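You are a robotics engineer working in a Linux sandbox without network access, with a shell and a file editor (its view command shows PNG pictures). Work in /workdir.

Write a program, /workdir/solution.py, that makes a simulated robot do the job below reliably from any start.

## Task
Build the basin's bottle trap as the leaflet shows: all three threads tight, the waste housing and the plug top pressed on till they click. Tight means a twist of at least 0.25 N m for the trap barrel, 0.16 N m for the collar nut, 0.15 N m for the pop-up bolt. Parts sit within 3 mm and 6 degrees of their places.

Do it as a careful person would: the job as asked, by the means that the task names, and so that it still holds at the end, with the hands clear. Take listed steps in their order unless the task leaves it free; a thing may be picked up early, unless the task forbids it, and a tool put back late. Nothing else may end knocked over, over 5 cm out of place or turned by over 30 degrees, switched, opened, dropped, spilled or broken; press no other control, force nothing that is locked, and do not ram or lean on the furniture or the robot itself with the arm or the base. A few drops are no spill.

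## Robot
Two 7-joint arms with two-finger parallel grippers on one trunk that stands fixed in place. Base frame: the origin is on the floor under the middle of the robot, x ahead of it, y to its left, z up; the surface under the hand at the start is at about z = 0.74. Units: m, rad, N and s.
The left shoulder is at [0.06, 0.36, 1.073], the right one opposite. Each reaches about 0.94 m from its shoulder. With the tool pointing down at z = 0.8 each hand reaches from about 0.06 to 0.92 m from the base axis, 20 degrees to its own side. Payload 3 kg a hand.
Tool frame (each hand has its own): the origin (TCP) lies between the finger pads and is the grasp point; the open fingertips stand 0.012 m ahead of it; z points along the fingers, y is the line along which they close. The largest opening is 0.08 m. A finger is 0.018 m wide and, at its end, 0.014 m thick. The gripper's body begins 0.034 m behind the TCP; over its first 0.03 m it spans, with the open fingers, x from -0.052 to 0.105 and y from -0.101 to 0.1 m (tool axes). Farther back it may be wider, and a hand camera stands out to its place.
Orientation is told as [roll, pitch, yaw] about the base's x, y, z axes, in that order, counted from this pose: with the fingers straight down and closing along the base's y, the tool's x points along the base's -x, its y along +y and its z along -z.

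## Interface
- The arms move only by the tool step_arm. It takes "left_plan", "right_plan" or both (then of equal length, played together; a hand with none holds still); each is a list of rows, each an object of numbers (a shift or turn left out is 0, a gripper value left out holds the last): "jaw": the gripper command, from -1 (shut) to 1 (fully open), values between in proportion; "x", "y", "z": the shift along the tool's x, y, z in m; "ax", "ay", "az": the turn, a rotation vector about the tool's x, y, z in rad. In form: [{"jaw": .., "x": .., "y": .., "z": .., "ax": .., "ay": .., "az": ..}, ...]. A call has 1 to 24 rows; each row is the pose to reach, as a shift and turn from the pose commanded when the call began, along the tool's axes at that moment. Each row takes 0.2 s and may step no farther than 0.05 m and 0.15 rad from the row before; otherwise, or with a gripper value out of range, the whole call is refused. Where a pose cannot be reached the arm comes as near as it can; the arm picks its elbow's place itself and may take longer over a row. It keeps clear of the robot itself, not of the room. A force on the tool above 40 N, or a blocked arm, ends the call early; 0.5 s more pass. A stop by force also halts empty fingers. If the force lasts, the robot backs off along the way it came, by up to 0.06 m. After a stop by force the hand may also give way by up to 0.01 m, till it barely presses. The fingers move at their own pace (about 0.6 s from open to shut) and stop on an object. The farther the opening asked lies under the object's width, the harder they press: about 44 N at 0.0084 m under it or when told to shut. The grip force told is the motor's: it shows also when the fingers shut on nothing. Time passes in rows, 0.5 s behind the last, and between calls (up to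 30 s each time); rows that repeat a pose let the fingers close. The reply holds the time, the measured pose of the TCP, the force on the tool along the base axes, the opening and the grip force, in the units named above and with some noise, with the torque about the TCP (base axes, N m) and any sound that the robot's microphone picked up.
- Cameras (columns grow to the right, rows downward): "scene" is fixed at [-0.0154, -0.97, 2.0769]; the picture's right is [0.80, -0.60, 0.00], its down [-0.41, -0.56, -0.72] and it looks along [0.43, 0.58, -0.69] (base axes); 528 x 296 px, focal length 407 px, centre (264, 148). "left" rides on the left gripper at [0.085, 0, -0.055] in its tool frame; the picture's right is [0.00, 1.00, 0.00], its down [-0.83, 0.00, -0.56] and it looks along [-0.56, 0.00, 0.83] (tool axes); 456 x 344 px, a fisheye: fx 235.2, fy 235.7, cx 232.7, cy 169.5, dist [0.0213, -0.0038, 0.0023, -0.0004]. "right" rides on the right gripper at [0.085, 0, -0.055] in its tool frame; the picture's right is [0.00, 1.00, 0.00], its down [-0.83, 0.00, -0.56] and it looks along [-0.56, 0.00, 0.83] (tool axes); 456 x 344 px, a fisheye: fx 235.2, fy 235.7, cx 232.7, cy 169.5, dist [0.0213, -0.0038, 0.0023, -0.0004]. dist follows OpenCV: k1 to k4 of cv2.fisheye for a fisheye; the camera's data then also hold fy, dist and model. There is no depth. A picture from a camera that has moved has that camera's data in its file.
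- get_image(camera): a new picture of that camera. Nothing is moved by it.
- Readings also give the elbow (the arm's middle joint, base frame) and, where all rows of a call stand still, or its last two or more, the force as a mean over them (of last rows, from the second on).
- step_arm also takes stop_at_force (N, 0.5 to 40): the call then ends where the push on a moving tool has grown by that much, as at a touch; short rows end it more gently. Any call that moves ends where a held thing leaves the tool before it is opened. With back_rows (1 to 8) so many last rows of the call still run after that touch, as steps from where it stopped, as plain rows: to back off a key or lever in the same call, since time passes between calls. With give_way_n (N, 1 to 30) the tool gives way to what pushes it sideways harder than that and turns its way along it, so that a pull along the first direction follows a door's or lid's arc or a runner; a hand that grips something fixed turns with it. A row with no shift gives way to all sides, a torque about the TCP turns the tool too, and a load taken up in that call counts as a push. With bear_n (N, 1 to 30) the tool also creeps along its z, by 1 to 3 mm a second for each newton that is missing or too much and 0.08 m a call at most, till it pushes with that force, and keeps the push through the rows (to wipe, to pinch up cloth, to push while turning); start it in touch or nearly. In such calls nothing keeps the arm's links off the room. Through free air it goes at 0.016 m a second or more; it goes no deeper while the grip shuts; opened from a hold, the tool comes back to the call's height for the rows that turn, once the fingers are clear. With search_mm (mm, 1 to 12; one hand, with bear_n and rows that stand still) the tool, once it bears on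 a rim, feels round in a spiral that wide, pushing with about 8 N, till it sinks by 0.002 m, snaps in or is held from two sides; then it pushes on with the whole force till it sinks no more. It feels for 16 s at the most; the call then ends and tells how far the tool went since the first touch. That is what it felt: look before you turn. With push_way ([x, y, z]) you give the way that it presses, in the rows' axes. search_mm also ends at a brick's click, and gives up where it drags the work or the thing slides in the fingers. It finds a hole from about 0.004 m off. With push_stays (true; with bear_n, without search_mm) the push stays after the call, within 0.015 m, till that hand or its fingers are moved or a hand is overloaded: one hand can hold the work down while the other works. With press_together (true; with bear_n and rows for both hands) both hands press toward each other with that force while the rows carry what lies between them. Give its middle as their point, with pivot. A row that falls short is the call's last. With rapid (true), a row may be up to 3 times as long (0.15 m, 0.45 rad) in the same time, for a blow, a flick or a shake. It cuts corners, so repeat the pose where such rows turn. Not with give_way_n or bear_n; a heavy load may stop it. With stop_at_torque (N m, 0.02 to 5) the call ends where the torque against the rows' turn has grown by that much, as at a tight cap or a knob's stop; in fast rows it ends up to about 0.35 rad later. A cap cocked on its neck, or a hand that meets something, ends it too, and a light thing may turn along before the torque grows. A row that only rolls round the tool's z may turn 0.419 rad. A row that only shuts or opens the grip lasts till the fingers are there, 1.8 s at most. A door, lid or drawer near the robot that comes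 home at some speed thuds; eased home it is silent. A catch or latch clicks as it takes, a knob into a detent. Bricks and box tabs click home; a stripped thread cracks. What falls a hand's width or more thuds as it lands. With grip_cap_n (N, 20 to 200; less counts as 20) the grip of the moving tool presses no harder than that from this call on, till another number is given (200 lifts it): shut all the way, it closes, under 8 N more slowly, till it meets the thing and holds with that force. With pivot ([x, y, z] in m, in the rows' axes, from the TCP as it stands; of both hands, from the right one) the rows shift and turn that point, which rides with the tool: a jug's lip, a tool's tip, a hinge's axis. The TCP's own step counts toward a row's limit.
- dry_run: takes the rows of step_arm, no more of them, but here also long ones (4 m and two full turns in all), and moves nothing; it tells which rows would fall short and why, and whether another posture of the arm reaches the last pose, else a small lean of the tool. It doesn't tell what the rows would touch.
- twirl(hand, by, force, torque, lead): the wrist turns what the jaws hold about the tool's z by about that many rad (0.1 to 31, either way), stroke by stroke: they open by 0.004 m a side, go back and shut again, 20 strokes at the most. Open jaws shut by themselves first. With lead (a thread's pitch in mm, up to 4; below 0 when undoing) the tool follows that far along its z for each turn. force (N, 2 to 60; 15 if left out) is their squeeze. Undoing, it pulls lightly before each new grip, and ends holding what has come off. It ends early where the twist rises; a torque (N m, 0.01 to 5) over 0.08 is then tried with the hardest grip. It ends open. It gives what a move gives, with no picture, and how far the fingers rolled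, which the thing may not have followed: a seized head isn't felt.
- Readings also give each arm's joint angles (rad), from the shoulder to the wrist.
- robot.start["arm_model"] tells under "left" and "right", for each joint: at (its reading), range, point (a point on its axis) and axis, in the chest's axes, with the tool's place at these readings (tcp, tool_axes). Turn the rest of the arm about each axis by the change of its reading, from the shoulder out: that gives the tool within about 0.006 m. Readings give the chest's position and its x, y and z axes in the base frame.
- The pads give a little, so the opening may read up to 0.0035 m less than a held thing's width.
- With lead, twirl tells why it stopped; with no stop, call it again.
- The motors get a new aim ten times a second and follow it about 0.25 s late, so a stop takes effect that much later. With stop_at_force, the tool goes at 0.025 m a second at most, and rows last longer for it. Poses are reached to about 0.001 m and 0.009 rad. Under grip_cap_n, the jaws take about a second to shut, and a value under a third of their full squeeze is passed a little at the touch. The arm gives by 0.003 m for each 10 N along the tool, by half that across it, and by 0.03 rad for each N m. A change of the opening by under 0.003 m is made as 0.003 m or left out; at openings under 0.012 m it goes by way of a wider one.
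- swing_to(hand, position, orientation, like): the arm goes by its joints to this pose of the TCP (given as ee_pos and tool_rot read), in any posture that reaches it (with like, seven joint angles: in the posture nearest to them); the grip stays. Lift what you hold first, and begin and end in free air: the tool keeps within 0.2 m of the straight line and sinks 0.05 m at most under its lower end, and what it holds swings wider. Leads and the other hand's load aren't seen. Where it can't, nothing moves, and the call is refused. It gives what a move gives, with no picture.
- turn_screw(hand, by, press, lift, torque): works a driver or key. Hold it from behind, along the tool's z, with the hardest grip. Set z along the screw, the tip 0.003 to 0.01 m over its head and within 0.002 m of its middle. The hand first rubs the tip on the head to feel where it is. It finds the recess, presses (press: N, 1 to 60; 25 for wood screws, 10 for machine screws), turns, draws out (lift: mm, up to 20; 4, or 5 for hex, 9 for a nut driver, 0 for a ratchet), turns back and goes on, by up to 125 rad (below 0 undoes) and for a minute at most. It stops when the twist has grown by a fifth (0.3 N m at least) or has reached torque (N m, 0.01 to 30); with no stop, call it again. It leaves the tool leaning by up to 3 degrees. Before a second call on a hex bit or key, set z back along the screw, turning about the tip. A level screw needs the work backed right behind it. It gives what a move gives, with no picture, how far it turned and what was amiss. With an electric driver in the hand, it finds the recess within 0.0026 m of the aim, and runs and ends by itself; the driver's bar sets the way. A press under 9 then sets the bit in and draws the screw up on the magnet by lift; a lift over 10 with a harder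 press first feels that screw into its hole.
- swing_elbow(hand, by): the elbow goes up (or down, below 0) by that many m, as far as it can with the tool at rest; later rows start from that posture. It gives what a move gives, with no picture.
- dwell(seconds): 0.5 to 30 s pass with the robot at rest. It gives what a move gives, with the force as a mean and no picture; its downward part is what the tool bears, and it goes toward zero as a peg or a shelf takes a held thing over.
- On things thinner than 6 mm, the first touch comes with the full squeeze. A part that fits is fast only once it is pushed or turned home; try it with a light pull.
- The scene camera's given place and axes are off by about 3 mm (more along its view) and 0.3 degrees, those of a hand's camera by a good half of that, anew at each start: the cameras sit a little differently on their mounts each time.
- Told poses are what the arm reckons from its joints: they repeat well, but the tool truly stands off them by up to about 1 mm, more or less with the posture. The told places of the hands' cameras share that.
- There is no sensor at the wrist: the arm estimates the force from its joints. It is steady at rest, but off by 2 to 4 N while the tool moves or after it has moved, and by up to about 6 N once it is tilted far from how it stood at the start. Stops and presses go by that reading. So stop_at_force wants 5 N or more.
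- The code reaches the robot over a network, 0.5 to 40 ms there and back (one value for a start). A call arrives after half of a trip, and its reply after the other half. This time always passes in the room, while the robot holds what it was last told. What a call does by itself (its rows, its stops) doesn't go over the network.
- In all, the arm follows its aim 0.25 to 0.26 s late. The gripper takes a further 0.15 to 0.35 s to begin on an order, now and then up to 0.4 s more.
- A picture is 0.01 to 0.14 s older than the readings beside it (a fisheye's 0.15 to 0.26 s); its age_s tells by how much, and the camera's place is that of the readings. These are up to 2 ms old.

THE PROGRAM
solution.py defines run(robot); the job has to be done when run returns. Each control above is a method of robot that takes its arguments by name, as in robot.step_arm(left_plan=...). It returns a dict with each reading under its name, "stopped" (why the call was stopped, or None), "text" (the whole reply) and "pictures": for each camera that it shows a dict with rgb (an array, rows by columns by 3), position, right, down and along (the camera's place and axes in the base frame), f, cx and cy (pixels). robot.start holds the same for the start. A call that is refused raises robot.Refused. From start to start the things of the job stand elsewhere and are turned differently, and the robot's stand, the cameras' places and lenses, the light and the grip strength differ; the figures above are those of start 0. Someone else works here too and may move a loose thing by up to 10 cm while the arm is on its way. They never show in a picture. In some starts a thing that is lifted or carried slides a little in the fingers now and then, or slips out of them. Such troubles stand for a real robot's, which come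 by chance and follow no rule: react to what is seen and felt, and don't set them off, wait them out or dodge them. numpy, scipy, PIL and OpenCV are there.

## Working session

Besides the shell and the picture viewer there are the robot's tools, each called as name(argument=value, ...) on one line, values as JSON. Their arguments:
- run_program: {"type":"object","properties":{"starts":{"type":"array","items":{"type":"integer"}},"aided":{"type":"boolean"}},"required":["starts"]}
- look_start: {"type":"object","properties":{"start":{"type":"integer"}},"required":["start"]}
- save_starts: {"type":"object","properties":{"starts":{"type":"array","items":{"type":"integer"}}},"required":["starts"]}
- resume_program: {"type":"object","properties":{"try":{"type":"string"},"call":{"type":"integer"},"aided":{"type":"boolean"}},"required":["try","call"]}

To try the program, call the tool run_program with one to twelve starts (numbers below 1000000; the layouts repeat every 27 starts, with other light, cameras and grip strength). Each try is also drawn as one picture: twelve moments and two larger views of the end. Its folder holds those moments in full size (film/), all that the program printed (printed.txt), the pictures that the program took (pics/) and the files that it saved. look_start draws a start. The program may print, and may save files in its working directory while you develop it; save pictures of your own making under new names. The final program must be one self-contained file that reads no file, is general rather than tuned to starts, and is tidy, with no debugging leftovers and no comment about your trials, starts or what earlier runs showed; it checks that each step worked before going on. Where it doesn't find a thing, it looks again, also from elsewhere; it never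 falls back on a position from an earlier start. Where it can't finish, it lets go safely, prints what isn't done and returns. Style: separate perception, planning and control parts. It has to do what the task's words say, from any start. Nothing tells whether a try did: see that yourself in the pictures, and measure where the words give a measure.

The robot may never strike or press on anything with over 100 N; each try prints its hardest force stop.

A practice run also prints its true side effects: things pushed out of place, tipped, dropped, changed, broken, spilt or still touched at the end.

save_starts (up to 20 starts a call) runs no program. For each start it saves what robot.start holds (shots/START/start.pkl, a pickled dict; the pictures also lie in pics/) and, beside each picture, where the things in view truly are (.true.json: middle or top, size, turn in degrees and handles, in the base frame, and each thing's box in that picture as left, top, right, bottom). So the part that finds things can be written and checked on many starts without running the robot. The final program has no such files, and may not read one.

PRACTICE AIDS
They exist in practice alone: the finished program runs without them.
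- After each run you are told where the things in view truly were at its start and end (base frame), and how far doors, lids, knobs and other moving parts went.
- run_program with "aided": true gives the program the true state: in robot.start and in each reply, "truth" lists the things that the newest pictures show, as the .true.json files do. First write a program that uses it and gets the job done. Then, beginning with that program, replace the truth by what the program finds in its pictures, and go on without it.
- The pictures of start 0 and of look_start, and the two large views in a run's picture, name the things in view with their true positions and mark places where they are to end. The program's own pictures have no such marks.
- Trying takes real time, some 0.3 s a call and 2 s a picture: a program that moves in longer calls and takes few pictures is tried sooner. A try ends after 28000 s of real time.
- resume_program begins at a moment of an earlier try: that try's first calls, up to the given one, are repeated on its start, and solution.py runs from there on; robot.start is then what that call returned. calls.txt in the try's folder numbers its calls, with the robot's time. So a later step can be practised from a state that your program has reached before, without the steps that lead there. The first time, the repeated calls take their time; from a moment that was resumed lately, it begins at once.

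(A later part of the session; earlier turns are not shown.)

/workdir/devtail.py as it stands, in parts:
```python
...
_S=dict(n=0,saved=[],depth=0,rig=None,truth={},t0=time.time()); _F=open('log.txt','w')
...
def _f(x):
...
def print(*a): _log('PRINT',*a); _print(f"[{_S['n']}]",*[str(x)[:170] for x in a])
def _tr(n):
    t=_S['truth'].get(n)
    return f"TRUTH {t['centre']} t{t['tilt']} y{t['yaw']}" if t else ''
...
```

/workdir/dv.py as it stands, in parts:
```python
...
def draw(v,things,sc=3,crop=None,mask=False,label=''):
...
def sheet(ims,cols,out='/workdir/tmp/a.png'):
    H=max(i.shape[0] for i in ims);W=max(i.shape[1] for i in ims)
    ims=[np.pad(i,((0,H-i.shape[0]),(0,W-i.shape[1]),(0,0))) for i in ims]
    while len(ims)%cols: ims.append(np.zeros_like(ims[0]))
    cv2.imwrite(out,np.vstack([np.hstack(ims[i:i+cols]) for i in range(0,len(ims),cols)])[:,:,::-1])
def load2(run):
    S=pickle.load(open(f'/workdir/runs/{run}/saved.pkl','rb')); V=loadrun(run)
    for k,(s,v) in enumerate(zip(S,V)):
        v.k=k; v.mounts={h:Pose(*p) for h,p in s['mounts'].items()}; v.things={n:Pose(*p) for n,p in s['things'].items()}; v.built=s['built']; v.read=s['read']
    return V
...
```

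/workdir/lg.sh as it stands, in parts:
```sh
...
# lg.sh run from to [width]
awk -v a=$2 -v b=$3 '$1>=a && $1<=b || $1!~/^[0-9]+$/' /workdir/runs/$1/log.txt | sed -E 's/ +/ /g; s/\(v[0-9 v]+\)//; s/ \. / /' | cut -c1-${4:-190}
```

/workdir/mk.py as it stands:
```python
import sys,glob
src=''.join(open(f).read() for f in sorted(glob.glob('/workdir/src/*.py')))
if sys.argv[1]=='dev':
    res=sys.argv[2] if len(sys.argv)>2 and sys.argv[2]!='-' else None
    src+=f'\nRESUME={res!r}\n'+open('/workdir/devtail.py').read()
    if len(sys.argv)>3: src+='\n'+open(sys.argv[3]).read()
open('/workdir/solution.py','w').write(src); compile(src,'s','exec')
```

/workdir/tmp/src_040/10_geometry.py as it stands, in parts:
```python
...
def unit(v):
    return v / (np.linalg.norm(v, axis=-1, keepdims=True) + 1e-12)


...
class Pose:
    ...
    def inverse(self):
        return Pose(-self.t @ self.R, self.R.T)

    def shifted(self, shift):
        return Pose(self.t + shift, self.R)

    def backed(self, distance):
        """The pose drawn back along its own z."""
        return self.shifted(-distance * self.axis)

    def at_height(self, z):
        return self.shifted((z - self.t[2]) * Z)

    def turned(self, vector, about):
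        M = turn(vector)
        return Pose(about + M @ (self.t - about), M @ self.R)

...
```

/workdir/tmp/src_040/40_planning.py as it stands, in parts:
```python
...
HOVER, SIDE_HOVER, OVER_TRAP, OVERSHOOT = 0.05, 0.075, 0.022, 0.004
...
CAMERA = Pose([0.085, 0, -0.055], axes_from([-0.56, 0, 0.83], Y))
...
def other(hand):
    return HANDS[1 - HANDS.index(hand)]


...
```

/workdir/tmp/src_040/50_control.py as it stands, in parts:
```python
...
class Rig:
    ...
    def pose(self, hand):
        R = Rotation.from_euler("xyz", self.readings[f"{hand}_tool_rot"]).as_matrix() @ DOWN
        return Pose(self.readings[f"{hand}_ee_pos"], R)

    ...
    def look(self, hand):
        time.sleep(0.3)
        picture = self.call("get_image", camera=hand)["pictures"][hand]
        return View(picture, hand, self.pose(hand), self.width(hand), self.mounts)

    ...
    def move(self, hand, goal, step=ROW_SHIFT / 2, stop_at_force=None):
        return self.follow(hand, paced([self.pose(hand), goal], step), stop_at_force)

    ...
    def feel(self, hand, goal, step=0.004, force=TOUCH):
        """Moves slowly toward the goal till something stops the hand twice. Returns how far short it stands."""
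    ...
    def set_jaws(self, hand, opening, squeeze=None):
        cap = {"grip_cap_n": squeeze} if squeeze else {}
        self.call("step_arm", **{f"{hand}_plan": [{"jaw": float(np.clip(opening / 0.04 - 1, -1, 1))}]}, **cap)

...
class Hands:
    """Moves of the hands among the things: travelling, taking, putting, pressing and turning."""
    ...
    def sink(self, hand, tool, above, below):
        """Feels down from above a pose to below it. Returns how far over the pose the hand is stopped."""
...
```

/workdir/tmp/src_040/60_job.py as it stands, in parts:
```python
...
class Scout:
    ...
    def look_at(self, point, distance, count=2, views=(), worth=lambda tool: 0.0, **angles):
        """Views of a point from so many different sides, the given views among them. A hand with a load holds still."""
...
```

run_program(starts=[13,17,20,22,24,25,26,15,10,8,4,2], aided=true)

```text
start 13: the program ran to its end; ended at 1019 s after 666 calls; force stops 0; side effects: none; picture: runs/040_start13/film.png
truly, at the start (base frame, m): hair sieve middle [0.769, 0.139, 0.777], turned 150.0 degrees; base seal middle [0.672, 0.105, 0.759], turned -90.0 degrees; dip tube middle [0.761, 0.253, 0.797], turned 14.0 degrees; tube washer middle [0.815, -0.049, 0.751], turned 123.0 degrees; waste gasket middle [0.672, -0.255, 0.76], turned -90.0 degrees; strainer flange middle [0.821, -0.273, 0.757], turned -4.0 degrees; trap barrel middle [0.618, 0.03, 0.77], turned 167.0 degrees; collar nut middle [0.633, -0.121, 0.758], turned -132.0 degrees; waste housing middle [0.728, -0.142, 0.769], turned 138.0 degrees; pop-up bolt middle [0.734, -0.28, 0.759], turned 123.0 degrees; plug top middle [0.812, -0.379, 0.758], turned 116.0 degrees; trap base middle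 [0.74, -0.03, 0.776], turned -90.0 degrees; grey draining board middle [0.74, -0.03, 0.755], turned -90.0 degrees
truly, at the end (base frame, m): base seal middle [0.739, -0.03, 0.792], turned -95.0 degrees; dip tube middle [0.74, -0.03, 0.859], turned 11.0 degrees; tube washer middle [0.739, -0.027, 0.905], turned -130.0 degrees; waste gasket middle [0.672, -0.255, 0.76], turned -90.0 degrees; strainer flange middle [0.821, -0.273, 0.757], turned -4.0 degrees; trap barrel middle [0.737, -0.013, 0.831], turned 100.0 degrees; collar nut middle [0.633, -0.121, 0.758], turned -132.0 degrees; waste housing middle [0.728, -0.142, 0.769], turned 138.0 degrees; pop-up bolt middle [0.73, -0.276, 0.759], turned 134.0 degrees; plug top middle [0.812, -0.379, 0.758], turned 116.0 degrees
[48] While moving the washer aside: no hand has room there
[335] The barrel is tight with a twist of 0.37 N m
[440] While fitting the washer: the washer does not sit right on the trap
[512] While fitting the washer: the washer does not sit right on the trap
[534] While fitting the washer: no hand has room there
[556] While fitting the washer: no hand has room there
[578] While fitting the washer: no hand has room there
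[600] While fitting the washer: no hand has room there
[622] While fitting the washer: no hand has room there
[659] While fitting the washer: something is in the fingers' way
[659] Stopping: gave up fitting the washer
[666] Not done: washer, nut, housing, gasket, flange, bolt, plug

start 17: the program ran to its end; ended at 1815 s after 1093 calls; force stops 0; side effects: none; picture: runs/040_start17/film.png
truly, at the start (base frame, m): hair sieve middle [0.846, 0.233, 0.777], turned 14.0 degrees; base seal middle [0.722, 0.105, 0.759], turned -90.0 degrees; dip tube middle [0.686, 0.308, 0.797], turned 119.0 degrees; tube washer middle [0.916, 0.206, 0.751], turned 164.0 degrees; waste gasket middle [0.722, -0.255, 0.76], turned -90.0 degrees; strainer flange middle [0.834, -0.268, 0.757], turned -84.0 degrees; trap barrel middle [0.764, 0.261, 0.772], turned 101.0 degrees; collar nut middle [0.685, 0.024, 0.758], turned -33.0 degrees; waste housing middle [0.871, -0.03, 0.769], turned 29.0 degrees; pop-up bolt middle [0.777, -0.41, 0.756], turned -122.0 degrees; plug top middle [0.698, -0.411, 0.755], turned 42.0 degrees
truly, at the end (base frame, m): base seal middle [0.791, -0.029, 0.792], turned -79.0 degrees; dip tube middle [0.79, -0.029, 0.859], turned -5.0 degrees; waste gasket middle [0.79, -0.029, 0.933], turned 174.0 degrees; strainer flange middle [0.79, -0.029, 0.931], turned -77.0 degrees; trap barrel middle [0.79, -0.012, 0.831], turned 89.0 degrees; collar nut middle [0.79, -0.03, 0.867], turned -74.0 degrees; waste housing middle [0.79, -0.029, 0.913], turned -22.0 degrees; pop-up bolt middle [0.79, -0.029, 0.941], turned -117.0 degrees; plug top middle [0.79, -0.029, 0.971], turned 118.0 degrees
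[286] The barrel is tight with a twist of 0.44 N m
[395] While fitting the washer: the washer does not sit right on the trap
[654] The nut is tight with a twist of 0.39 N m
[1020] The bolt is tight with a twist of 0.22 N m
[1093] The trap is built

start 20: the program ran to its end; ended at 1541 s after 1029 calls; force stops 0; side effects: none; picture: runs/040_start20/film.png
truly, at the start (base frame, m): hair sieve middle [0.758, 0.166, 0.777], turned 126.0 degrees; base seal middle [0.672, 0.105, 0.759], turned -90.0 degrees; dip tube middle [0.781, 0.096, 0.797], turned -118.0 degrees; tube washer middle [0.616, 0.054, 0.751], turned -79.0 degrees; waste gasket middle [0.672, -0.255, 0.76], turned -90.0 degrees; strainer flange middle [0.658, -0.166, 0.757], turned -106.0 degrees; trap barrel middle [0.617, 0.307, 0.771], turned -116.0 degrees; collar nut middle [0.637, -0.051, 0.758], turned 74.0 degrees; waste housing middle [0.767, -0.163, 0.769], turned -86.0 degrees; pop-up bolt middle [0.756, -0.336, 0.759], turned 34.0 degrees; plug top middle [0.758, -0.41, 0.755], turned -22.0 degrees; trap base middle [0.74, -0.03, 0.776], turned -90.0 degrees; grey draining board middle [0.74, -0.03, 0.755], turned -90.0 degrees
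truly, at the end (base frame, m): base seal middle [0.74, -0.03, 0.792], turned 87.0 degrees; dip tube middle [0.739, -0.03, 0.859], turned 24.0 degrees; waste gasket middle [0.739, -0.03, 0.933], turned -117.0 degrees; strainer flange middle [0.739, -0.031, 0.931], turned -134.0 degrees; trap barrel middle [0.738, -0.013, 0.831], turned 95.0 degrees; collar nut middle [0.739, -0.03, 0.867], turned -122.0 degrees; waste housing middle [0.739, -0.03, 0.913], turned -111.0 degrees; pop-up bolt middle [0.739, -0.03, 0.941], turned -45.0 degrees; plug top middle [0.733, -0.328, 0.758], turned 51.0 degrees
[266] The barrel is tight with a twist of 0.34 N m
[484] The nut is tight with a twist of 0.24 N m
[505] While fitting the housing: stopped in row 6 (right hand): the held thing left the tool; the commanded pose is now the measured one
[797] The bolt is tight with a twist of 0.20 N m
[827] While fitting the plug: stopped in row 4 (right hand): the held thing left the tool; the commanded pose is now the measured one
[854] While fitting the plug: the right hand has shut to 0.0438 m, not to 0.0580 m
[884] While fitting the plug: the right hand has shut to 0.0282 m, not to 0.0240 m
[913] While fitting the plug: the right hand has shut to 0.0285 m, not to 0.0240 m
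[941] While fitting the plug: the right hand has shut to 0.0285 m, not to 0.0240 m
[969] While fitting the plug: the right hand has shut to 0.0272 m, not to 0.0240 m
[1002] While fitting the plug: stopped in row 14 (right hand): the held thing left the tool; the commanded pose is now the measured one
[1024] While fitting the plug: the plug rests otherwise than was thought
[1024] Stopping: gave up fitting the plug
[1029] Not done: plug

start 22: the program ran to its end; ended at 1698 s after 1078 calls; force stops 0; side effects: none; picture: runs/040_start22/film.png
truly, at the start (base frame, m): hair sieve middle [0.811, 0.258, 0.777], turned -66.0 degrees; base seal middle [0.672, 0.205, 0.759], turned -90.0 degrees; dip tube middle [0.84, 0.4, 0.797], turned 31.0 degrees; tube washer middle [0.813, 0.023, 0.751], turned 139.0 degrees; waste gasket middle [0.672, -0.155, 0.76], turned -90.0 degrees; strainer flange middle [0.634, 0.035, 0.757], turned 124.0 degrees; trap barrel middle [0.682, 0.381, 0.772], turned -7.0 degrees; collar nut middle [0.731, -0.239, 0.758], turned 123.0 degrees; waste housing middle [0.818, -0.207, 0.769], turned -80.0 degrees; pop-up bolt middle [0.739, -0.064, 0.759], turned 151.0 degrees; plug top middle [0.824, -0.308, 0.756], turned -137.0 degrees; trap base middle [0.74, 0.07, 0.776], turned -90.0 degrees; grey draining board middle [0.74, 0.07, 0.755], turned -90.0 degrees
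truly, at the end (base frame, m): base seal middle [0.741, 0.07, 0.792], turned 165.0 degrees; dip tube middle [0.741, 0.07, 0.859], turned -136.0 degrees; waste gasket middle [0.74, 0.069, 0.933], turned 178.0 degrees; strainer flange middle [0.74, 0.069, 0.931], turned 98.0 degrees; trap barrel middle [0.735, 0.053, 0.831], turned -111.0 degrees; collar nut middle [0.741, 0.069, 0.867], turned 130.0 degrees; waste housing middle [0.741, 0.069, 0.913], turned -76.0 degrees; pop-up bolt middle [0.741, 0.069, 0.941], turned 170.0 degrees; plug top middle [0.87, -0.146, 0.758], turned 73.0 degrees
[333] The barrel is tight with a twist of 0.56 N m
[554] The nut is tight with a twist of 0.23 N m
[845] The bolt is tight with a twist of 0.23 N m
[880] While fitting the plug: stopped in row 8 (right hand): the held thing left the tool; the commanded pose is now the measured one
[927] While fitting the plug: the right arm fell short of its aim
[952] While fitting the plug: the right arm fell short of its aim
[967] While fitting the plug: no hand has room there
[995] While fitting the plug: the right hand has shut to 0.0272 m, not to 0.0240 m
[1013] While fitting the plug: no hand has room there
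[1040] While fitting the plug: the right hand has shut to 0.0284 m, not to 0.0240 m
[1071] While fitting the plug: the right hand has shut to 0.0284 m, not to 0.0240 m
[1071] Stopping: gave up fitting the plug
[1078] Not done: plug

start 24: the program ran to its end; ended at 1904 s after 1084 calls; force stops 0; side effects: none; picture: runs/040_start24/film.png
truly, at the start (base frame, m): hair sieve middle [0.653, 0.021, 0.777], turned -165.0 degrees; base seal middle [0.672, 0.205, 0.759], turned -90.0 degrees; dip tube middle [0.65, 0.389, 0.797], turned 136.0 degrees; tube washer middle [0.873, 0.384, 0.75], turned 124.0 degrees; waste gasket middle [0.672, -0.155, 0.76], turned -90.0 degrees; strainer flange middle [0.806, -0.19, 0.757], turned 93.0 degrees; trap barrel middle [0.813, 0.27, 0.772], turned -177.0 degrees; collar nut middle [0.62, 0.131, 0.758], turned 159.0 degrees; waste housing middle [0.817, 0.082, 0.769], turned -88.0 degrees; pop-up bolt middle [0.855, -0.257, 0.759], turned 145.0 degrees; plug top middle [0.761, -0.299, 0.758], turned -30.0 degrees; trap base middle [0.74, 0.07, 0.776], turned -90.0 degrees; grey draining board middle [0.74, 0.07, 0.755], turned -90.0 degrees
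truly, at the end (base frame, m): base seal middle [0.74, 0.069, 0.792], turned 41.0 degrees; dip tube middle [0.741, 0.07, 0.859], turned 75.0 degrees; waste gasket middle [0.74, 0.07, 0.933], turned -6.0 degrees; strainer flange middle [0.741, 0.071, 0.931], turned 174.0 degrees; trap barrel middle [0.737, 0.053, 0.831], turned -104.0 degrees; collar nut middle [0.741, 0.07, 0.867], turned 31.0 degrees; waste housing middle [0.741, 0.07, 0.913], turned -5.0 degrees; pop-up bolt middle [0.741, 0.07, 0.941], turned -114.0 degrees; plug top middle [0.741, 0.07, 0.971], turned -30.0 degrees
[140] While fitting the barrel: the barrel is not where it was
[174] While fitting the barrel: the barrel is not where it was
[209] While fitting the barrel: the barrel is not where it was
[246] While fitting the barrel: the barrel is not where it was
[407] The barrel is tight with a twist of 0.43 N m
[622] The nut is tight with a twist of 0.23 N m
[976] The bolt is tight with a twist of 0.22 N m
[1084] The trap is built

start 25: the program ran to its end; ended at 1454 s after 956 calls; force stops 0; side effects: none; picture: runs/040_start25/film.png
truly, at the start (base frame, m): hair sieve middle [0.746, -0.137, 0.777], turned 169.0 degrees; base seal middle [0.672, 0.105, 0.759], turned -90.0 degrees; dip tube middle [0.892, 0.386, 0.756], turned 133.0 degrees; tube washer middle [0.746, 0.319, 0.751], turned 34.0 degrees; waste gasket middle [0.672, -0.255, 0.76], turned -90.0 degrees; strainer flange middle [0.817, -0.08, 0.757], turned 3.0 degrees; trap barrel middle [0.768, 0.205, 0.772], turned 164.0 degrees; collar nut middle [0.665, -0.004, 0.758], turned 17.0 degrees; waste housing middle [0.666, -0.107, 0.769], turned -158.0 degrees; pop-up bolt middle [0.717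, -0.39, 0.759], turned 77.0 degrees; plug top middle [0.792, -0.36, 0.758], turned 35.0 degrees; trap base middle [0.74, -0.03, 0.776], turned -90.0 degrees; grey draining board middle [0.74, -0.03, 0.755], turned -90.0 degrees
truly, at the end (base frame, m): base seal middle [0.741, -0.03, 0.792], turned -77.0 degrees; dip tube middle [0.74, -0.03, 0.859], turned 179.0 degrees; waste gasket middle [0.74, -0.031, 0.933], turned -112.0 degrees; strainer flange middle [0.74, -0.03, 0.931], turned -38.0 degrees; trap barrel middle [0.735, -0.013, 0.831], turned 109.0 degrees; collar nut middle [0.74, -0.03, 0.867], turned 112.0 degrees; waste housing middle [0.74, -0.03, 0.913], turned 178.0 degrees; pop-up bolt middle [0.74, -0.03, 0.941], turned 165.0 degrees; plug top middle [0.74, -0.03, 0.971], turned 34.0 degrees
[255] The barrel is tight with a twist of 0.35 N m
[368] While fitting the washer: the washer does not sit right on the trap
[418] While fitting the washer: the left arm fell short of its aim
[603] The nut is tight with a twist of 0.25 N m
[891] The bolt is tight with a twist of 0.20 N m
[956] The trap is built

start 26: the program ran to its end; ended at 1506 s after 974 calls; force stops 0; side effects: none; picture: runs/040_start26/film.png
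truly, at the start (base frame, m): hair sieve middle [0.78, 0.048, 0.777], turned -81.0 degrees; base seal middle [0.672, 0.105, 0.759], turned -90.0 degrees; dip tube middle [0.818, 0.318, 0.797], turned -157.0 degrees; tube washer middle [0.659, 0.066, 0.751], turned 117.0 degrees; waste gasket middle [0.672, -0.255, 0.76], turned -90.0 degrees; strainer flange middle [0.788, -0.226, 0.757], turned 156.0 degrees; trap barrel middle [0.748, 0.215, 0.772], turned 109.0 degrees; collar nut middle [0.631, -0.153, 0.758], turned 22.0 degrees; waste housing middle [0.824, -0.078, 0.769], turned 170.0 degrees; pop-up bolt middle [0.741, -0.107, 0.759], turned 168.0 degrees; plug top middle [0.815, -0.399, 0.758], turned 123.0 degrees; trap base middle [0.74, -0.03, 0.776], turned -90.0 degrees; grey draining board middle [0.74, -0.03, 0.755], turned -90.0 degrees
truly, at the end (base frame, m): base seal middle [0.74, -0.03, 0.792], turned -77.0 degrees; dip tube middle [0.741, -0.029, 0.859], turned -139.0 degrees; waste gasket middle [0.74, -0.029, 0.933], turned -113.0 degrees; strainer flange middle [0.74, -0.029, 0.931], turned 131.0 degrees; trap barrel middle [0.733, -0.014, 0.831], turned 117.0 degrees; collar nut middle [0.741, -0.03, 0.867], turned 150.0 degrees; waste housing middle [0.741, -0.029, 0.913], turned 145.0 degrees; pop-up bolt middle [0.741, -0.029, 0.941], turned 133.0 degrees; plug top middle [0.741, -0.029, 0.971], turned 124.0 degrees
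[126] While fitting the sieve: stopped in row 5 (left hand): the held thing left the tool; the commanded pose is now the measured one
[329] The barrel is tight with a twist of 0.45 N m
[390] While fitting the washer: the washer rests otherwise than was thought
[408] While fitting the washer: the washer rests otherwise than was thought
[427] While fitting the washer: the washer rests otherwise than was thought
[445] While fitting the washer: the washer rests otherwise than was thought
[630] The nut is tight with a twist of 0.39 N m
[903] The bolt is tight with a twist of 0.22 N m
[974] The trap is built

start 15: the program ran to its end; ended at 1961 s after 1222 calls; force stops 0; side effects: none; picture: runs/040_start15/film.png
truly, at the start (base frame, m): hair sieve middle [0.691, 0.213, 0.777], turned -33.0 degrees; base seal middle [0.722, 0.105, 0.759], turned -90.0 degrees; dip tube middle [0.838, 0.041, 0.797], turned -164.0 degrees; tube washer middle [0.881, 0.222, 0.751], turned -136.0 degrees; waste gasket middle [0.722, -0.255, 0.76], turned -90.0 degrees; strainer flange middle [0.692, 0.004, 0.757], turned -118.0 degrees; trap barrel middle [0.778, 0.259, 0.772], turned 80.0 degrees; collar nut middle [0.775, -0.343, 0.758], turned 89.0 degrees; waste housing middle [0.819, -0.135, 0.769], turned 123.0 degrees; pop-up bolt middle [0.685, -0.091, 0.759], turned 30.0 degrees; plug top middle [0.858, -0.388, 0.758], turned 122.0 degrees; trap base middle [0.79, -0.03, 0.776], turned -90.0 degrees; grey draining board middle [0.79, -0.03, 0.755], turned -90.0 degrees
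truly, at the end (base frame, m): base seal middle [0.791, -0.031, 0.792], turned -45.0 degrees; dip tube middle [0.791, -0.031, 0.859], turned -123.0 degrees; waste gasket middle [0.792, -0.031, 0.933], turned -176.0 degrees; strainer flange middle [0.792, -0.031, 0.931], turned -100.0 degrees; trap barrel middle [0.793, -0.013, 0.831], turned 83.0 degrees; collar nut middle [0.791, -0.03, 0.867], turned 8.0 degrees; waste housing middle [0.791, -0.031, 0.913], turned 81.0 degrees; pop-up bolt middle [0.791, -0.031, 0.941], turned -68.0 degrees; plug top middle [0.791, -0.031, 0.971], turned 152.0 degrees
[331] The barrel is tight with a twist of 0.36 N m
[421] While fitting the washer: the washer does not sit right on the trap
[458] While fitting the washer: the right hand has shut to 0.0086 m, not to 0.0048 m
[502] While fitting the washer: the washer does not sit right on the trap
[544] While fitting the washer: the hand has taken something other than the washer
[732] The nut is tight with a twist of 0.24 N m
[1159] The bolt is tight with a twist of 0.22 N m
[1222] The trap is built

start 10: the program ran to its end; ended at 1006 s after 376 calls; force stops 0; side effects: none; picture: runs/040_start10/film.png
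truly, at the start (base frame, m): hair sieve middle [0.636, 0.022, 0.777], turned -179.0 degrees; base seal middle [0.672, 0.105, 0.759], turned -90.0 degrees; dip tube middle [0.806, 0.067, 0.797], turned -89.0 degrees; tube washer middle [0.837, 0.336, 0.751], turned -126.0 degrees; waste gasket middle [0.672, -0.255, 0.76], turned -90.0 degrees; strainer flange middle [0.823, -0.225, 0.757], turned -114.0 degrees; trap barrel middle [0.838, 0.203, 0.772], turned -170.0 degrees; collar nut middle [0.602, -0.144, 0.756], turned -90.0 degrees; waste housing middle [0.746, -0.139, 0.769], turned -73.0 degrees; pop-up bolt middle [0.721, -0.392, 0.759], turned 69.0 degrees; plug top middle [0.829, -0.412, 0.755], turned -179.0 degrees; trap base middle [0.74, -0.03, 0.776], turned -90.0 degrees
truly, at the end (base frame, m): hair sieve middle [0.74, -0.031, 0.781], turned -178.0 degrees; base seal middle [0.741, -0.029, 0.792], turned -75.0 degrees; dip tube middle [0.806, 0.067, 0.797], turned -89.0 degrees; tube washer middle [0.837, 0.336, 0.751], turned -126.0 degrees; waste gasket middle [0.672, -0.255, 0.76], turned -90.0 degrees; strainer flange middle [0.823, -0.225, 0.757], turned -114.0 degrees; trap barrel middle [0.838, 0.203, 0.773], turned -169.0 degrees; collar nut middle [0.602, -0.144, 0.756], turned -90.0 degrees; waste housing middle [0.746, -0.139, 0.769], turned -73.0 degrees; pop-up bolt middle [0.724, -0.388, 0.759], turned 55.0 degrees; plug top middle [0.829, -0.412, 0.755], turned -179.0 degrees
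[119] While fitting the barrel: the barrel is not where it was
[156] While fitting the barrel: the barrel is not where it was
[192] While fitting the barrel: the barrel is not where it was
[228] While fitting the barrel: the barrel is not where it was
[263] While fitting the barrel: the barrel is not where it was
[300] While fitting the barrel: the barrel is not where it was
[336] While fitting the barrel: the barrel is not where it was
[371] While fitting the barrel: the barrel is not where it was
[371] Stopping: gave up fitting the barrel
[376] Not done: barrel, tube, washer, nut, housing, gasket, flange, bolt, plug

start 8: the program ran to its end; ended at 1629 s after 1057 calls; force stops 0; side effects: none; picture: runs/040_start8/film.png
truly, at the start (base frame, m): hair sieve middle [0.738, 0.355, 0.774], turned -29.0 degrees; base seal middle [0.672, 0.105, 0.759], turned -90.0 degrees; dip tube middle [0.841, 0.181, 0.797], turned 174.0 degrees; tube washer middle [0.872, 0.235, 0.75], turned 95.0 degrees; waste gasket middle [0.672, -0.255, 0.76], turned -90.0 degrees; strainer flange middle [0.628, -0.379, 0.757], turned -4.0 degrees; trap barrel middle [0.724, 0.199, 0.772], turned 176.0 degrees; collar nut middle [0.735, -0.177, 0.758], turned 104.0 degrees; waste housing middle [0.821, -0.082, 0.769], turned 72.0 degrees; pop-up bolt middle [0.74, -0.09, 0.759], turned -37.0 degrees; plug top middle [0.656, -0.078, 0.758], turned -24.0 degrees; trap base middle [0.74, -0.03, 0.776], turned -90.0 degrees; grey draining board middle [0.74, -0.03, 0.755], turned -90.0 degrees
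truly, at the end (base frame, m): base seal middle [0.741, -0.03, 0.792], turned -106.0 degrees; dip tube middle [0.74, -0.029, 0.859], turned -117.0 degrees; waste gasket middle [0.741, -0.029, 0.933], turned -129.0 degrees; strainer flange middle [0.74, -0.029, 0.931], turned -29.0 degrees; trap barrel middle [0.736, -0.013, 0.831], turned 105.0 degrees; collar nut middle [0.741, -0.03, 0.867], turned -172.0 degrees; waste housing middle [0.74, -0.029, 0.913], turned 48.0 degrees; pop-up bolt middle [0.74, -0.029, 0.941], turned -111.0 degrees; plug top middle [0.74, -0.029, 0.971], turned -27.0 degrees
[56] While moving the housing aside: the housing is not where it was
[332] The barrel is tight with a twist of 0.36 N m
[598] The nut is tight with a twist of 0.23 N m
[677] While fitting the gasket: stopped in row 6 (right hand): the held thing left the tool; the commanded pose is now the measured one
[980] The bolt is tight with a twist of 0.23 N m
[1057] The trap is built

start 4: the program ran to its end; ended at 1483 s after 1084 calls; force stops 0; side effects: none; picture: runs/040_start4/film.png
truly, at the start (base frame, m): hair sieve middle [0.729, 0.323, 0.777], turned -135.0 degrees; base seal middle [0.672, 0.105, 0.759], turned -90.0 degrees; dip tube middle [0.726, 0.04, 0.797], turned -122.0 degrees; tube washer middle [0.864, 0.28, 0.751], turned 57.0 degrees; waste gasket middle [0.672, -0.255, 0.76], turned -90.0 degrees; strainer flange middle [0.794, -0.293, 0.757], turned 2.0 degrees; trap barrel middle [0.758, 0.205, 0.772], turned 98.0 degrees; collar nut middle [0.725, -0.156, 0.758], turned 46.0 degrees; waste housing middle [0.802, 0.053, 0.769], turned 167.0 degrees; pop-up bolt middle [0.889, -0.323, 0.751], turned -120.0 degrees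; plug top middle [0.749, -0.388, 0.758], turned -79.0 degrees; trap base middle [0.74, -0.03, 0.776], turned -90.0 degrees; grey draining board middle [0.74, -0.03, 0.755], turned -90.0 degrees
truly, at the end (base frame, m): base seal middle [0.739, -0.03, 0.792], turned 8.0 degrees; dip tube middle [0.74, -0.03, 0.859], turned 17.0 degrees; waste gasket middle [0.741, -0.029, 0.933], turned -90.0 degrees; strainer flange middle [0.74, -0.03, 0.931], turned 3.0 degrees; trap barrel middle [0.735, -0.013, 0.831], turned 107.0 degrees; collar nut middle [0.74, -0.03, 0.867], turned -178.0 degrees; waste housing middle [0.74, -0.03, 0.913], turned 168.0 degrees; pop-up bolt middle [0.889, -0.323, 0.751], turned -120.0 degrees; plug top middle [0.749, -0.388, 0.758], turned -79.0 degrees
[265] The barrel is tight with a twist of 0.38 N m
[353] While fitting the washer: the washer does not sit right on the trap
[527] The nut is tight with a twist of 0.30 N m
[703] While fitting the bolt: the bolt is not to be seen
[757] While fitting the bolt: the bolt is not to be seen
[811] While fitting the bolt: the bolt is not to be seen
[865] While fitting the bolt: the bolt is not to be seen
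[918] While fitting the bolt: the bolt is not to be seen
[972] While fitting the bolt: the bolt is not to be seen
[1026] While fitting the bolt: the bolt is not to be seen
[1080] While fitting the bolt: the bolt is not to be seen
[1080] Stopping: gave up fitting the bolt
[1084] Not done: bolt, plug

start 2: the program ran to its end; ended at 1375 s after 909 calls; force stops 0; side effects: none; picture: runs/040_start2/film.png
truly, at the start (base frame, m): hair sieve middle [0.666, -0.069, 0.777], turned 59.0 degrees; base seal middle [0.672, 0.105, 0.759], turned -90.0 degrees; dip tube middle [0.797, 0.175, 0.797], turned 73.0 degrees; tube washer middle [0.817, -0.04, 0.751], turned 170.0 degrees; waste gasket middle [0.672, -0.255, 0.76], turned -90.0 degrees; strainer flange middle [0.771, -0.279, 0.757], turned 0.0 degrees; trap barrel middle [0.608, 0.266, 0.768], turned -28.0 degrees; collar nut middle [0.604, -0.402, 0.755], turned -91.0 degrees; waste housing middle [0.811, 0.096, 0.769], turned 107.0 degrees; pop-up bolt middle [0.723, -0.374, 0.759], turned 70.0 degrees; plug top middle [0.849, -0.385, 0.758], turned -70.0 degrees; trap base middle [0.74, -0.03, 0.776], turned -90.0 degrees; grey draining board middle [0.74, -0.03, 0.755], turned -90.0 degrees
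truly, at the end (base frame, m): base seal middle [0.741, -0.028, 0.792], turned 140.0 degrees; dip tube middle [0.74, -0.03, 0.859], turned 26.0 degrees; waste gasket middle [0.74, -0.029, 0.933], turned -113.0 degrees; strainer flange middle [0.74, -0.03, 0.931], turned -27.0 degrees; trap barrel middle [0.735, -0.045, 0.831], turned -110.0 degrees; collar nut middle [0.74, -0.029, 0.867], turned -59.0 degrees; waste housing middle [0.74, -0.03, 0.913], turned 82.0 degrees; pop-up bolt middle [0.74, -0.03, 0.941], turned -40.0 degrees; plug top middle [0.74, -0.03, 0.971], turned -70.0 degrees
[269] The barrel is tight with a twist of 0.40 N m
[355] While fitting the nut: the nut is not where it was
[511] The nut is tight with a twist of 0.27 N m
[807] The bolt is tight with a twist of 0.20 N m
[909] The trap is built
```

```bash
cd /workdir; for s in 13 17 25 15 4 2 8; do echo "== $s"; awk '$3=="put_on" && $5=="washer" {p=1} p{print} p&&$3=="fit_on_trap"{p=0}' runs/040_start$s/log.txt | sed -E 's/ +/ /g; s/\(v[0-9 v]+\)//; s/ \. / /' | grep -v 'travel\|_leave\|look_at\|swing\|fit_slid\|put_on\|let_go\|sink' | cut -c1-175 | head -9; done
```

```text
== 13
 419 644 fit_held washer <0.3 16.8 14.8 t179.6 x75>  -> (0.6161 <0.3 16.9 14.9 t179.2 x75>) d[-0.0, 0.0001, 0.0001] a0.007 mid[0.7405, -0.0296, 0.9334] TRUTH [0.741, -0.03, 0.
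 419 644 hold_as right <0.3 16.9 14.9 t179.2 x75>
 419 644 aim_at tube  ((washer <738.9 -30.8 930.3 t0.7 x106>) (washer <740.6 -29.6 930.0 t0.4 x60>)) -> True <739.0 -28.9 809.7 t0.4 x-0>TRUTH [0.74, -0.03, 0.859] t0 y14.0 
 419 644 hook_over right <726.8 -41.4 920.1 t179.2 x135> <738.5 -29.1 905.2 t0.0 x60>
 421 646 feel right <729.6 -38.5 934.5 t172.0 x135> -> 0.001023 at<729.0 -38.6 933.7 t171.5 x135> F[0.5, -0.4, -0.9] 
 423 648 feel right <729.6 -38.5 924.5 t172.0 x135> 0.003 -> 0.0004848 at<729.6 -38.5 924.0 t172.1 x135> F[-0.8, 1.1, -1.3] 
 424 650 feel right <727.8 -40.4 924.5 t172.0 x135> 0.002 -> 0.0008361 at<728.2 -40.3 925.2 t172.1 x135> F[-0.5, 0.5, -1.0] 
 425 651 feel right <726.4 -42.0 921.1 t179.2 x135> 0.002 -> 0.0008192 at<725.7 -42.4 921.3 t178.9 x135> F[-0.9, -0.9, 0.6] 
 426 652 feel right <726.4 -42.0 916.1 t179.2 x135> 0.002 -> 0.004179 at<727.3 -41.9 920.2 t179.2 x135> F[-1.6, -0.5, 5.1] 
== 17
 377 650 fit_held washer <-0.1 17.8 14.3 t179.9 x-165>  -> (0.6062 <-0.1 17.7 14.5 t179.7 x-165>) d[-0.0, -0.0001, 0.0002] a0.006 mid[0.791, -0.0295, 0.9332] TRUTH [0.79, -0.0
 377 650 hold_as right <-0.1 17.7 14.5 t179.7 x-165>
 377 650 aim_at tube  ((washer <791.7 -29.2 928.5 t0.3 x-29>) (washer <791.0 -29.6 929.8 t0.5 x-75>)) -> True <790.0 -28.4 809.9 t0.2 x0>TRUTH [0.79, -0.029, 0.859] t0 y-76.0 
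 377 650 hook_over right <774.7 -36.8 920.0 t179.7 x120> <790.1 -28.0 905.5 t0.0 x-75>
 378 650 TEXT right hand would fall short: row 1, 2 (row 1: the arm is stretched; short by 0.005 m and 0.07 rad; no clear posture reaches the last pose from here; it does with
 378 650 lower right <774.7 -36.8 920.0 t179.7 x120> 0.002493 inf
 379 653 feel right <774.7 -36.8 925.5 t179.7 x120> -> 0.000688 at<775.3 -36.9 925.8 t179.5 x120> F[-0.1, -1.7, 1.3] 
 382 657 feel right <774.7 -36.8 916.0 t179.7 x120> 0.003 -> 0.004685 at<774.9 -36.4 920.7 t179.9 x120> F[0.6, -1.0, 1.7] 
 389 666 fit_on_trap washer  -> (0.6718 <790.2 -28.6 902.0 t22.7 x-0>) mid[0.7889, -0.0287, 0.9052] TRUTH [0.789, -0.03, 0.905] t24 y86.0 
== 25
 345 542 fit_held washer <-0.1 16.8 14.7 t179.6 x0>  -> (0.5856 <-0.1 16.6 14.8 t179.2 x-0>) d[-0.0001, -0.0002, 0.0001] a0.007 mid[0.738, -0.0293, 0.9322] TRUTH [0.739, -0.02
 345 542 hold_as left <-0.1 16.6 14.8 t179.2 x-0>
 345 542 aim_at tube  ((washer <738.7 -30.3 930.2 t0.6 x46>) (washer <738.0 -29.2 928.8 t0.6 x-0>)) -> True <738.7 -30.5 809.9 t0.1 x0>TRUTH [0.739, -0.03, 0.859] t0 y91.0 
 345 542 hook_over left <738.8 -13.7 920.1 t179.2 x0> <738.9 -30.4 905.4 t0.0 x0>
 347 544 feel left <738.8 -17.8 934.5 t172.0 x-0> -> 0.0008982 at<739.2 -17.7 935.3 t171.9 x0> F[-0.6, 2.0, 0.1] 
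 350 547 feel left <738.8 -17.8 924.5 t172.0 x-0> 0.003 -> 0.0003656 at<738.6 -17.6 924.3 t172.2 x-0> F[-2.2, -0.4, -0.2] 
 351 548 feel left <738.8 -15.1 924.5 t172.0 x-0> 0.002 -> 0.0002505 at<738.6 -15.1 924.6 t171.8 x-0> F[-0.7, 0.6, 0.0] 
 352 549 feel left <738.8 -13.0 921.1 t179.2 x0> 0.002 -> 0.0008497 at<739.2 -12.7 921.8 t178.8 x0> F[0.3, 0.4, -1.1] 
 354 552 feel left <738.8 -13.0 916.1 t179.2 x0> 0.002 -> 0.003984 at<739.0 -13.3 920.1 t179.1 x0> F[-1.8, 1.1, 5.8] 
== 15
 392 632 fit_held washer <3.2 17.2 15.1 t165.0 x149>  -> (0.3087 <3.0 16.8 14.8 t165.2 x149>) d[-0.0003, -0.0004, -0.0002] a0.004 mid[0.7885, -0.0324, 0.9344] TRUTH [0.79, -0.
 392 632 hold_as left <3.0 16.8 14.8 t165.2 x149>
 397 643 fit_held washer <3.2 17.2 15.1 t165.0 x149>  -> (0.2771 <2.9 17.0 14.9 t165.2 x149>) d[-0.0004, -0.0002, -0.0002] a0.003 mid[0.7887, -0.0323, 0.9343] TRUTH [0.79, -0.
 397 643 hold_as left <1.2 16.7 14.4 t165.0 x149>
 397 643 aim_at tube  ((washer <787.1 -32.9 931.5 t0.2 x-61>) (washer <789.5 -33.6 931.9 t0.4 x-15>)) -> True <789.1 -31.4 809.8 t0.1 x-0>TRUTH [0.789, -0.031, 0.859] t0 y-178
 397 643 hook_over left <775.6 -41.2 921.9 t165.0 x135> <789.1 -31.2 907.7 t0.0 x-15>
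 399 645 feel left <778.8 -38.9 936.3 t164.1 x137> -> 0.0009484 at<778.5 -38.4 935.5 t164.1 x137> F[-1.2, 0.0, 1.5] 
 401 647 feel left <778.8 -38.9 926.3 t164.1 x137> 0.003 -> 0.0002869 at<778.7 -38.6 926.2 t164.1 x137> F[-1.9, 1.4, 0.5] 
 402 648 feel left <776.6 -40.5 926.3 t164.1 x137> 0.002 -> 0.0005236 at<776.3 -40.6 926.7 t164.0 x137> F[-1.5, 0.9, 0.4] 
== 4
 332 534 fit_held washer <0.8 17.0 14.3 t174.7 x135>  -> (0.5658 <0.8 17.0 14.4 t174.7 x135>) d[0.0, -0.0, 0.0001] a0.001 mid[0.7407, -0.0308, 0.9327] TRUTH [0.741, -0.032, 0.
 332 534 hold_as left <0.8 17.0 14.4 t174.7 x135>
 332 534 aim_at tube  ((washer <741.6 -31.4 929.4 t0.3 x-46>) (washer <740.7 -30.8 929.3 t0.1 x-0>)) -> True <740.3 -29.7 809.7 t0.1 x0>TRUTH [0.74, -0.031, 0.859] t0 y-123.0 
 332 534 hook_over left <727.7 -41.5 920.8 t174.7 x135> <740.1 -29.9 906.4 t0.0 x0>
 334 536 feel left <730.6 -38.8 935.1 t170.5 x136> -> 0.0008351 at<730.0 -39.2 934.8 t170.3 x136> F[0.5, -0.7, 2.1] 
 336 538 feel left <730.6 -38.8 925.1 t170.5 x136> 0.003 -> 0.0005917 at<730.6 -39.3 924.9 t170.3 x135> F[-2.1, -0.8, 2.1] 
 337 539 feel left <728.7 -40.6 925.1 t170.5 x136> 0.002 -> 0.00117 at<729.6 -40.4 925.8 t170.8 x136> F[-1.0, 0.6, 1.9] 
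 338 541 feel left <727.2 -42.0 921.8 t174.7 x135> 0.002 -> 0.0009925 at<727.4 -41.1 921.4 t174.7 x135> F[0.4, -0.6, 0.7] 
 339 542 feel left <727.2 -42.0 916.8 t174.7 x135> 0.002 -> 0.003703 at<726.8 -42.7 920.4 t174.7 x135> F[-1.9, 0.6, 5.9] 
== 2
 334 542 fit_held washer <0.1 17.5 14.6 t179.8 x-135>  -> (0.4211 <0.4 17.7 14.9 t179.1 x-135>) d[0.0003, 0.0002, 0.0003] a0.012 mid[0.7408, -0.0312, 0.9313] TRUTH [0.742, -0.
 334 542 hold_as right <0.4 17.7 14.9 t179.1 x-135>
 334 542 aim_at tube  ((washer <739.8 -30.1 928.0 t0.9 x-46>) (washer <740.8 -31.2 927.9 t0.7 x-0>)) -> True <738.8 -29.5 808.5 t0.4 x-0>TRUTH [0.74, -0.03, 0.859] t0 y73.0 
 334 542 hook_over right <752.2 -41.1 920.1 t179.1 x-135> <739.2 -29.0 905.2 t0.0 x0>
 336 544 feel right <749.2 -38.3 934.5 t171.9 x-135> -> 0.0002064 at<749.0 -38.3 934.6 t171.9 x-135> F[4.0, 0.6, -0.3] 
 338 547 feel right <749.2 -38.3 924.5 t171.9 x-135> 0.003 -> 0.0005574 at<749.5 -38.1 924.1 t172.0 x-135> F[2.5, -0.2, -0.2] 
 339 548 feel right <751.2 -40.2 924.5 t171.9 x-135> 0.002 -> 0.0002228 at<751.0 -40.0 924.5 t171.9 x-135> F[0.7, 0.4, -1.6] 
 340 549 feel right <752.7 -41.6 921.1 t179.1 x-135> 0.002 -> 0.001511 at<753.2 -42.4 922.3 t179.2 x-135> F[0.5, 1.7, 1.0] 
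 342 552 feel right <752.7 -41.6 916.1 t179.1 x-135> 0.002 -> 0.00398 at<753.1 -41.7 920.1 t179.3 x-135> F[2.6, -0.1, 1.0] 
== 8
 443 704 fit_held washer <-0.1 17.4 14.5 t179.9 x165>  -> (0.5948 <-0.3 17.5 14.2 t180.0 x165>) d[-0.0003, 0.0001, -0.0002] a0.001 mid[0.7406, -0.0324, 0.9337] TRUTH [0.74, -0
 443 704 hold_as left <-0.3 17.5 14.2 t180.0 x165>
 443 704 aim_at tube  ((washer <740.5 -31.7 930.2 t0.2 x179>) (washer <740.5 -32.4 930.3 t0.3 x-135>)) -> True <740.5 -31.8 810.2 t0.1 x0>TRUTH [0.74, -0.032, 0.859] t0 y175.0
 443 704 hook_over left <731.9 -16.5 920.0 t180.0 x30> <740.4 -31.9 905.8 t0.0 x-135>
 445 707 feel left <733.9 -20.0 934.4 t172.0 x30> -> 0.0008121 at<733.2 -19.7 934.7 t172.1 x30> F[1.3, -0.1, 2.8] 
 447 709 feel left <733.9 -20.0 924.4 t172.0 x30> 0.003 -> 0.000553 at<733.5 -20.4 924.2 t172.1 x30> F[1.1, 0.0, 2.2] 
 448 710 feel left <732.6 -17.7 924.4 t172.0 x30> 0.002 -> 0.0002109 at<732.6 -17.5 924.5 t171.8 x30> F[1.3, -0.5, 0.8] 
 449 711 feel left <731.6 -15.9 921.0 t180.0 x30> 0.002 -> 0.0004141 at<732.0 -15.8 921.0 t179.7 x30> F[0.5, -0.5, 0.0] 
 450 712 feel left <731.6 -15.9 916.0 t180.0 x30> 0.002 -> 0.004233 at<732.1 -16.1 920.2 t180.0 x30> F[0.2, 0.2, 5.9] 
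```

```bash
cd /workdir; ls runs/040_start25/state* | tr '\n' ' '; grep "=====" runs/040_start25/log.txt | head -8; cat > tmp/t.py <<'E'
exec(open('/workdir/dv.py').read())
ims=[]
for run in ('040_start13','040_start25','040_start4'):
    V=load2(run); L=open(f'runs/{run}/log.txt').read().split('\n')
    n=int(next(l for l in L if 'hook_over' in l).split()[0]); vs=[v for v in V if int(v.name)>=n][:4]
    top=vs[0].things['tube'](0.098*Z)
    for v in vs: ims.append(draw(v,{},3,(top,62),label=run[-7:]+' '+v.name))
sheet(ims,4)
E
python tmp/t.py
```

```text
runs/040_start25/state101.pkl runs/040_start25/state135.pkl runs/040_start25/state220.pkl runs/040_start25/state263.pkl runs/040_start25/state325.pkl runs/040_start25/state377.pkl runs/040_start25/state433.pkl runs/040_start25/state468.pkl runs/040_start25/state49.pkl runs/040_start25/state550.pkl runs/040_start25/state611.pkl runs/040_start25/state664.pkl runs/040_start25/state696.pkl runs/040_start25/state72.pkl runs/040_start25/state727.pkl runs/040_start25/state862.pkl runs/040_start25/state898.pkl   49     56 ===== base real268 cpu41
  72    116 ===== sieve real343 cpu45
 101    155 ===== seal real399 cpu49
 135    208 ===== barrel real474 cpu54
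 263    427 ===== tube real984 cpu91
 325    516 ===== washer real1114 cpu96
 377    585 ===== washer real1223 cpu103
 433    671 ===== washer real1362 cpu110
```

View /workdir/tmp/a.png

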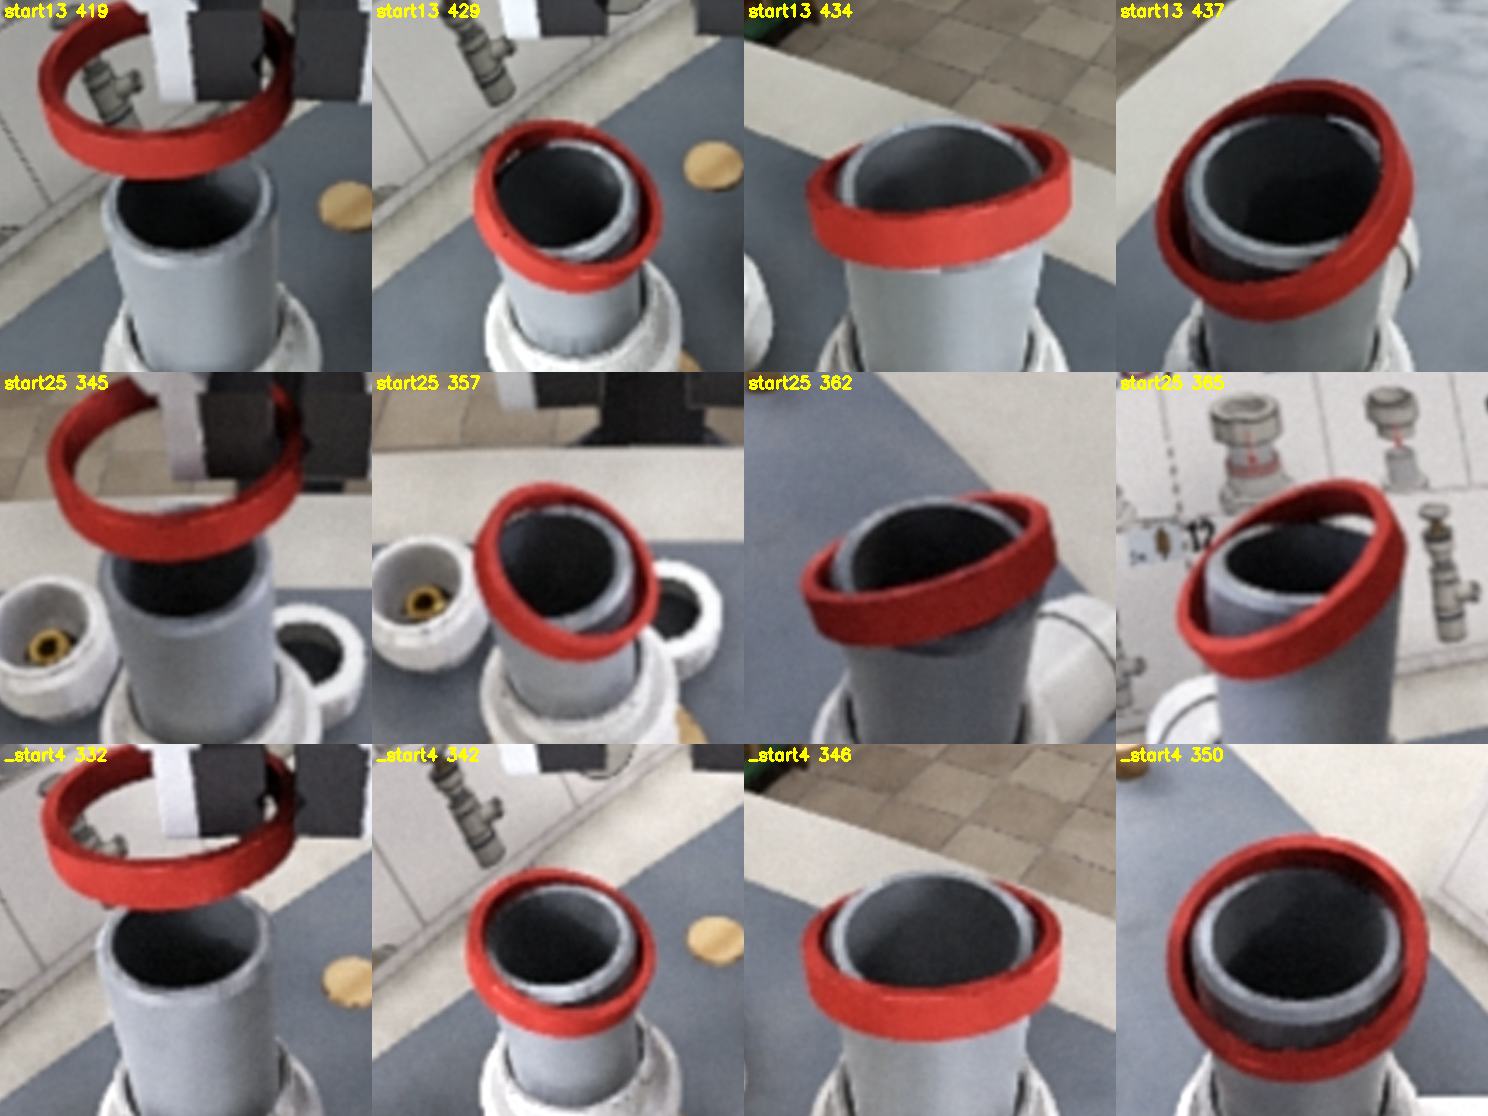

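```bash
cd /workdir; cat > extra_w.py <<'E'
def _hook(self,hand,tool,ring):
    job=_S['job']; rig=self.rig; helper=other(hand); inward=unit((ring.t-tool.t)*(1,1,0)); side=np.cross(Z,inward)
    job.world.things['washer']=rig.pose(hand)@self.loads[hand].grasp.tool.inverse()
    job.scout.look_at(ring.t+0.004*Z,0.15,1,pitches=(-34,-42,-50,105),worth=lambda t:10*abs(unit(ring.t-(t@CAMERA).t)@side))
    del job.world.things['washer']
    def see(): rig.look(helper); print(_f(rig.pose(hand)),_tr('washer'),_tr('tube'))
    dipped = tool.turned(0.14 * side, tool.at_height(ring.t[2]).t).shifted(0.0045 * Z)
    beyond, drawn = dipped.shifted(0.002 * inward), -0.0007 * inward
    see(); self.sink(hand, beyond, 0.01, 0.0); see()
    for goal in (dipped, tool.shifted(0.001 * Z), tool.shifted(-OVERSHOOT * Z)):
        rig.feel(hand, goal.shifted(drawn), 0.002); see()
    rig.set_jaws(hand,0.0125); see(); rig.move(hand,rig.pose(hand).backed(0.03),0.012); see()
    raise KeyError
Hands.hook_over=_hook
E
python mk.py dev /workdir/runs/040_start25/state325.pkl extra_w.py
```

```text
(no output)
```

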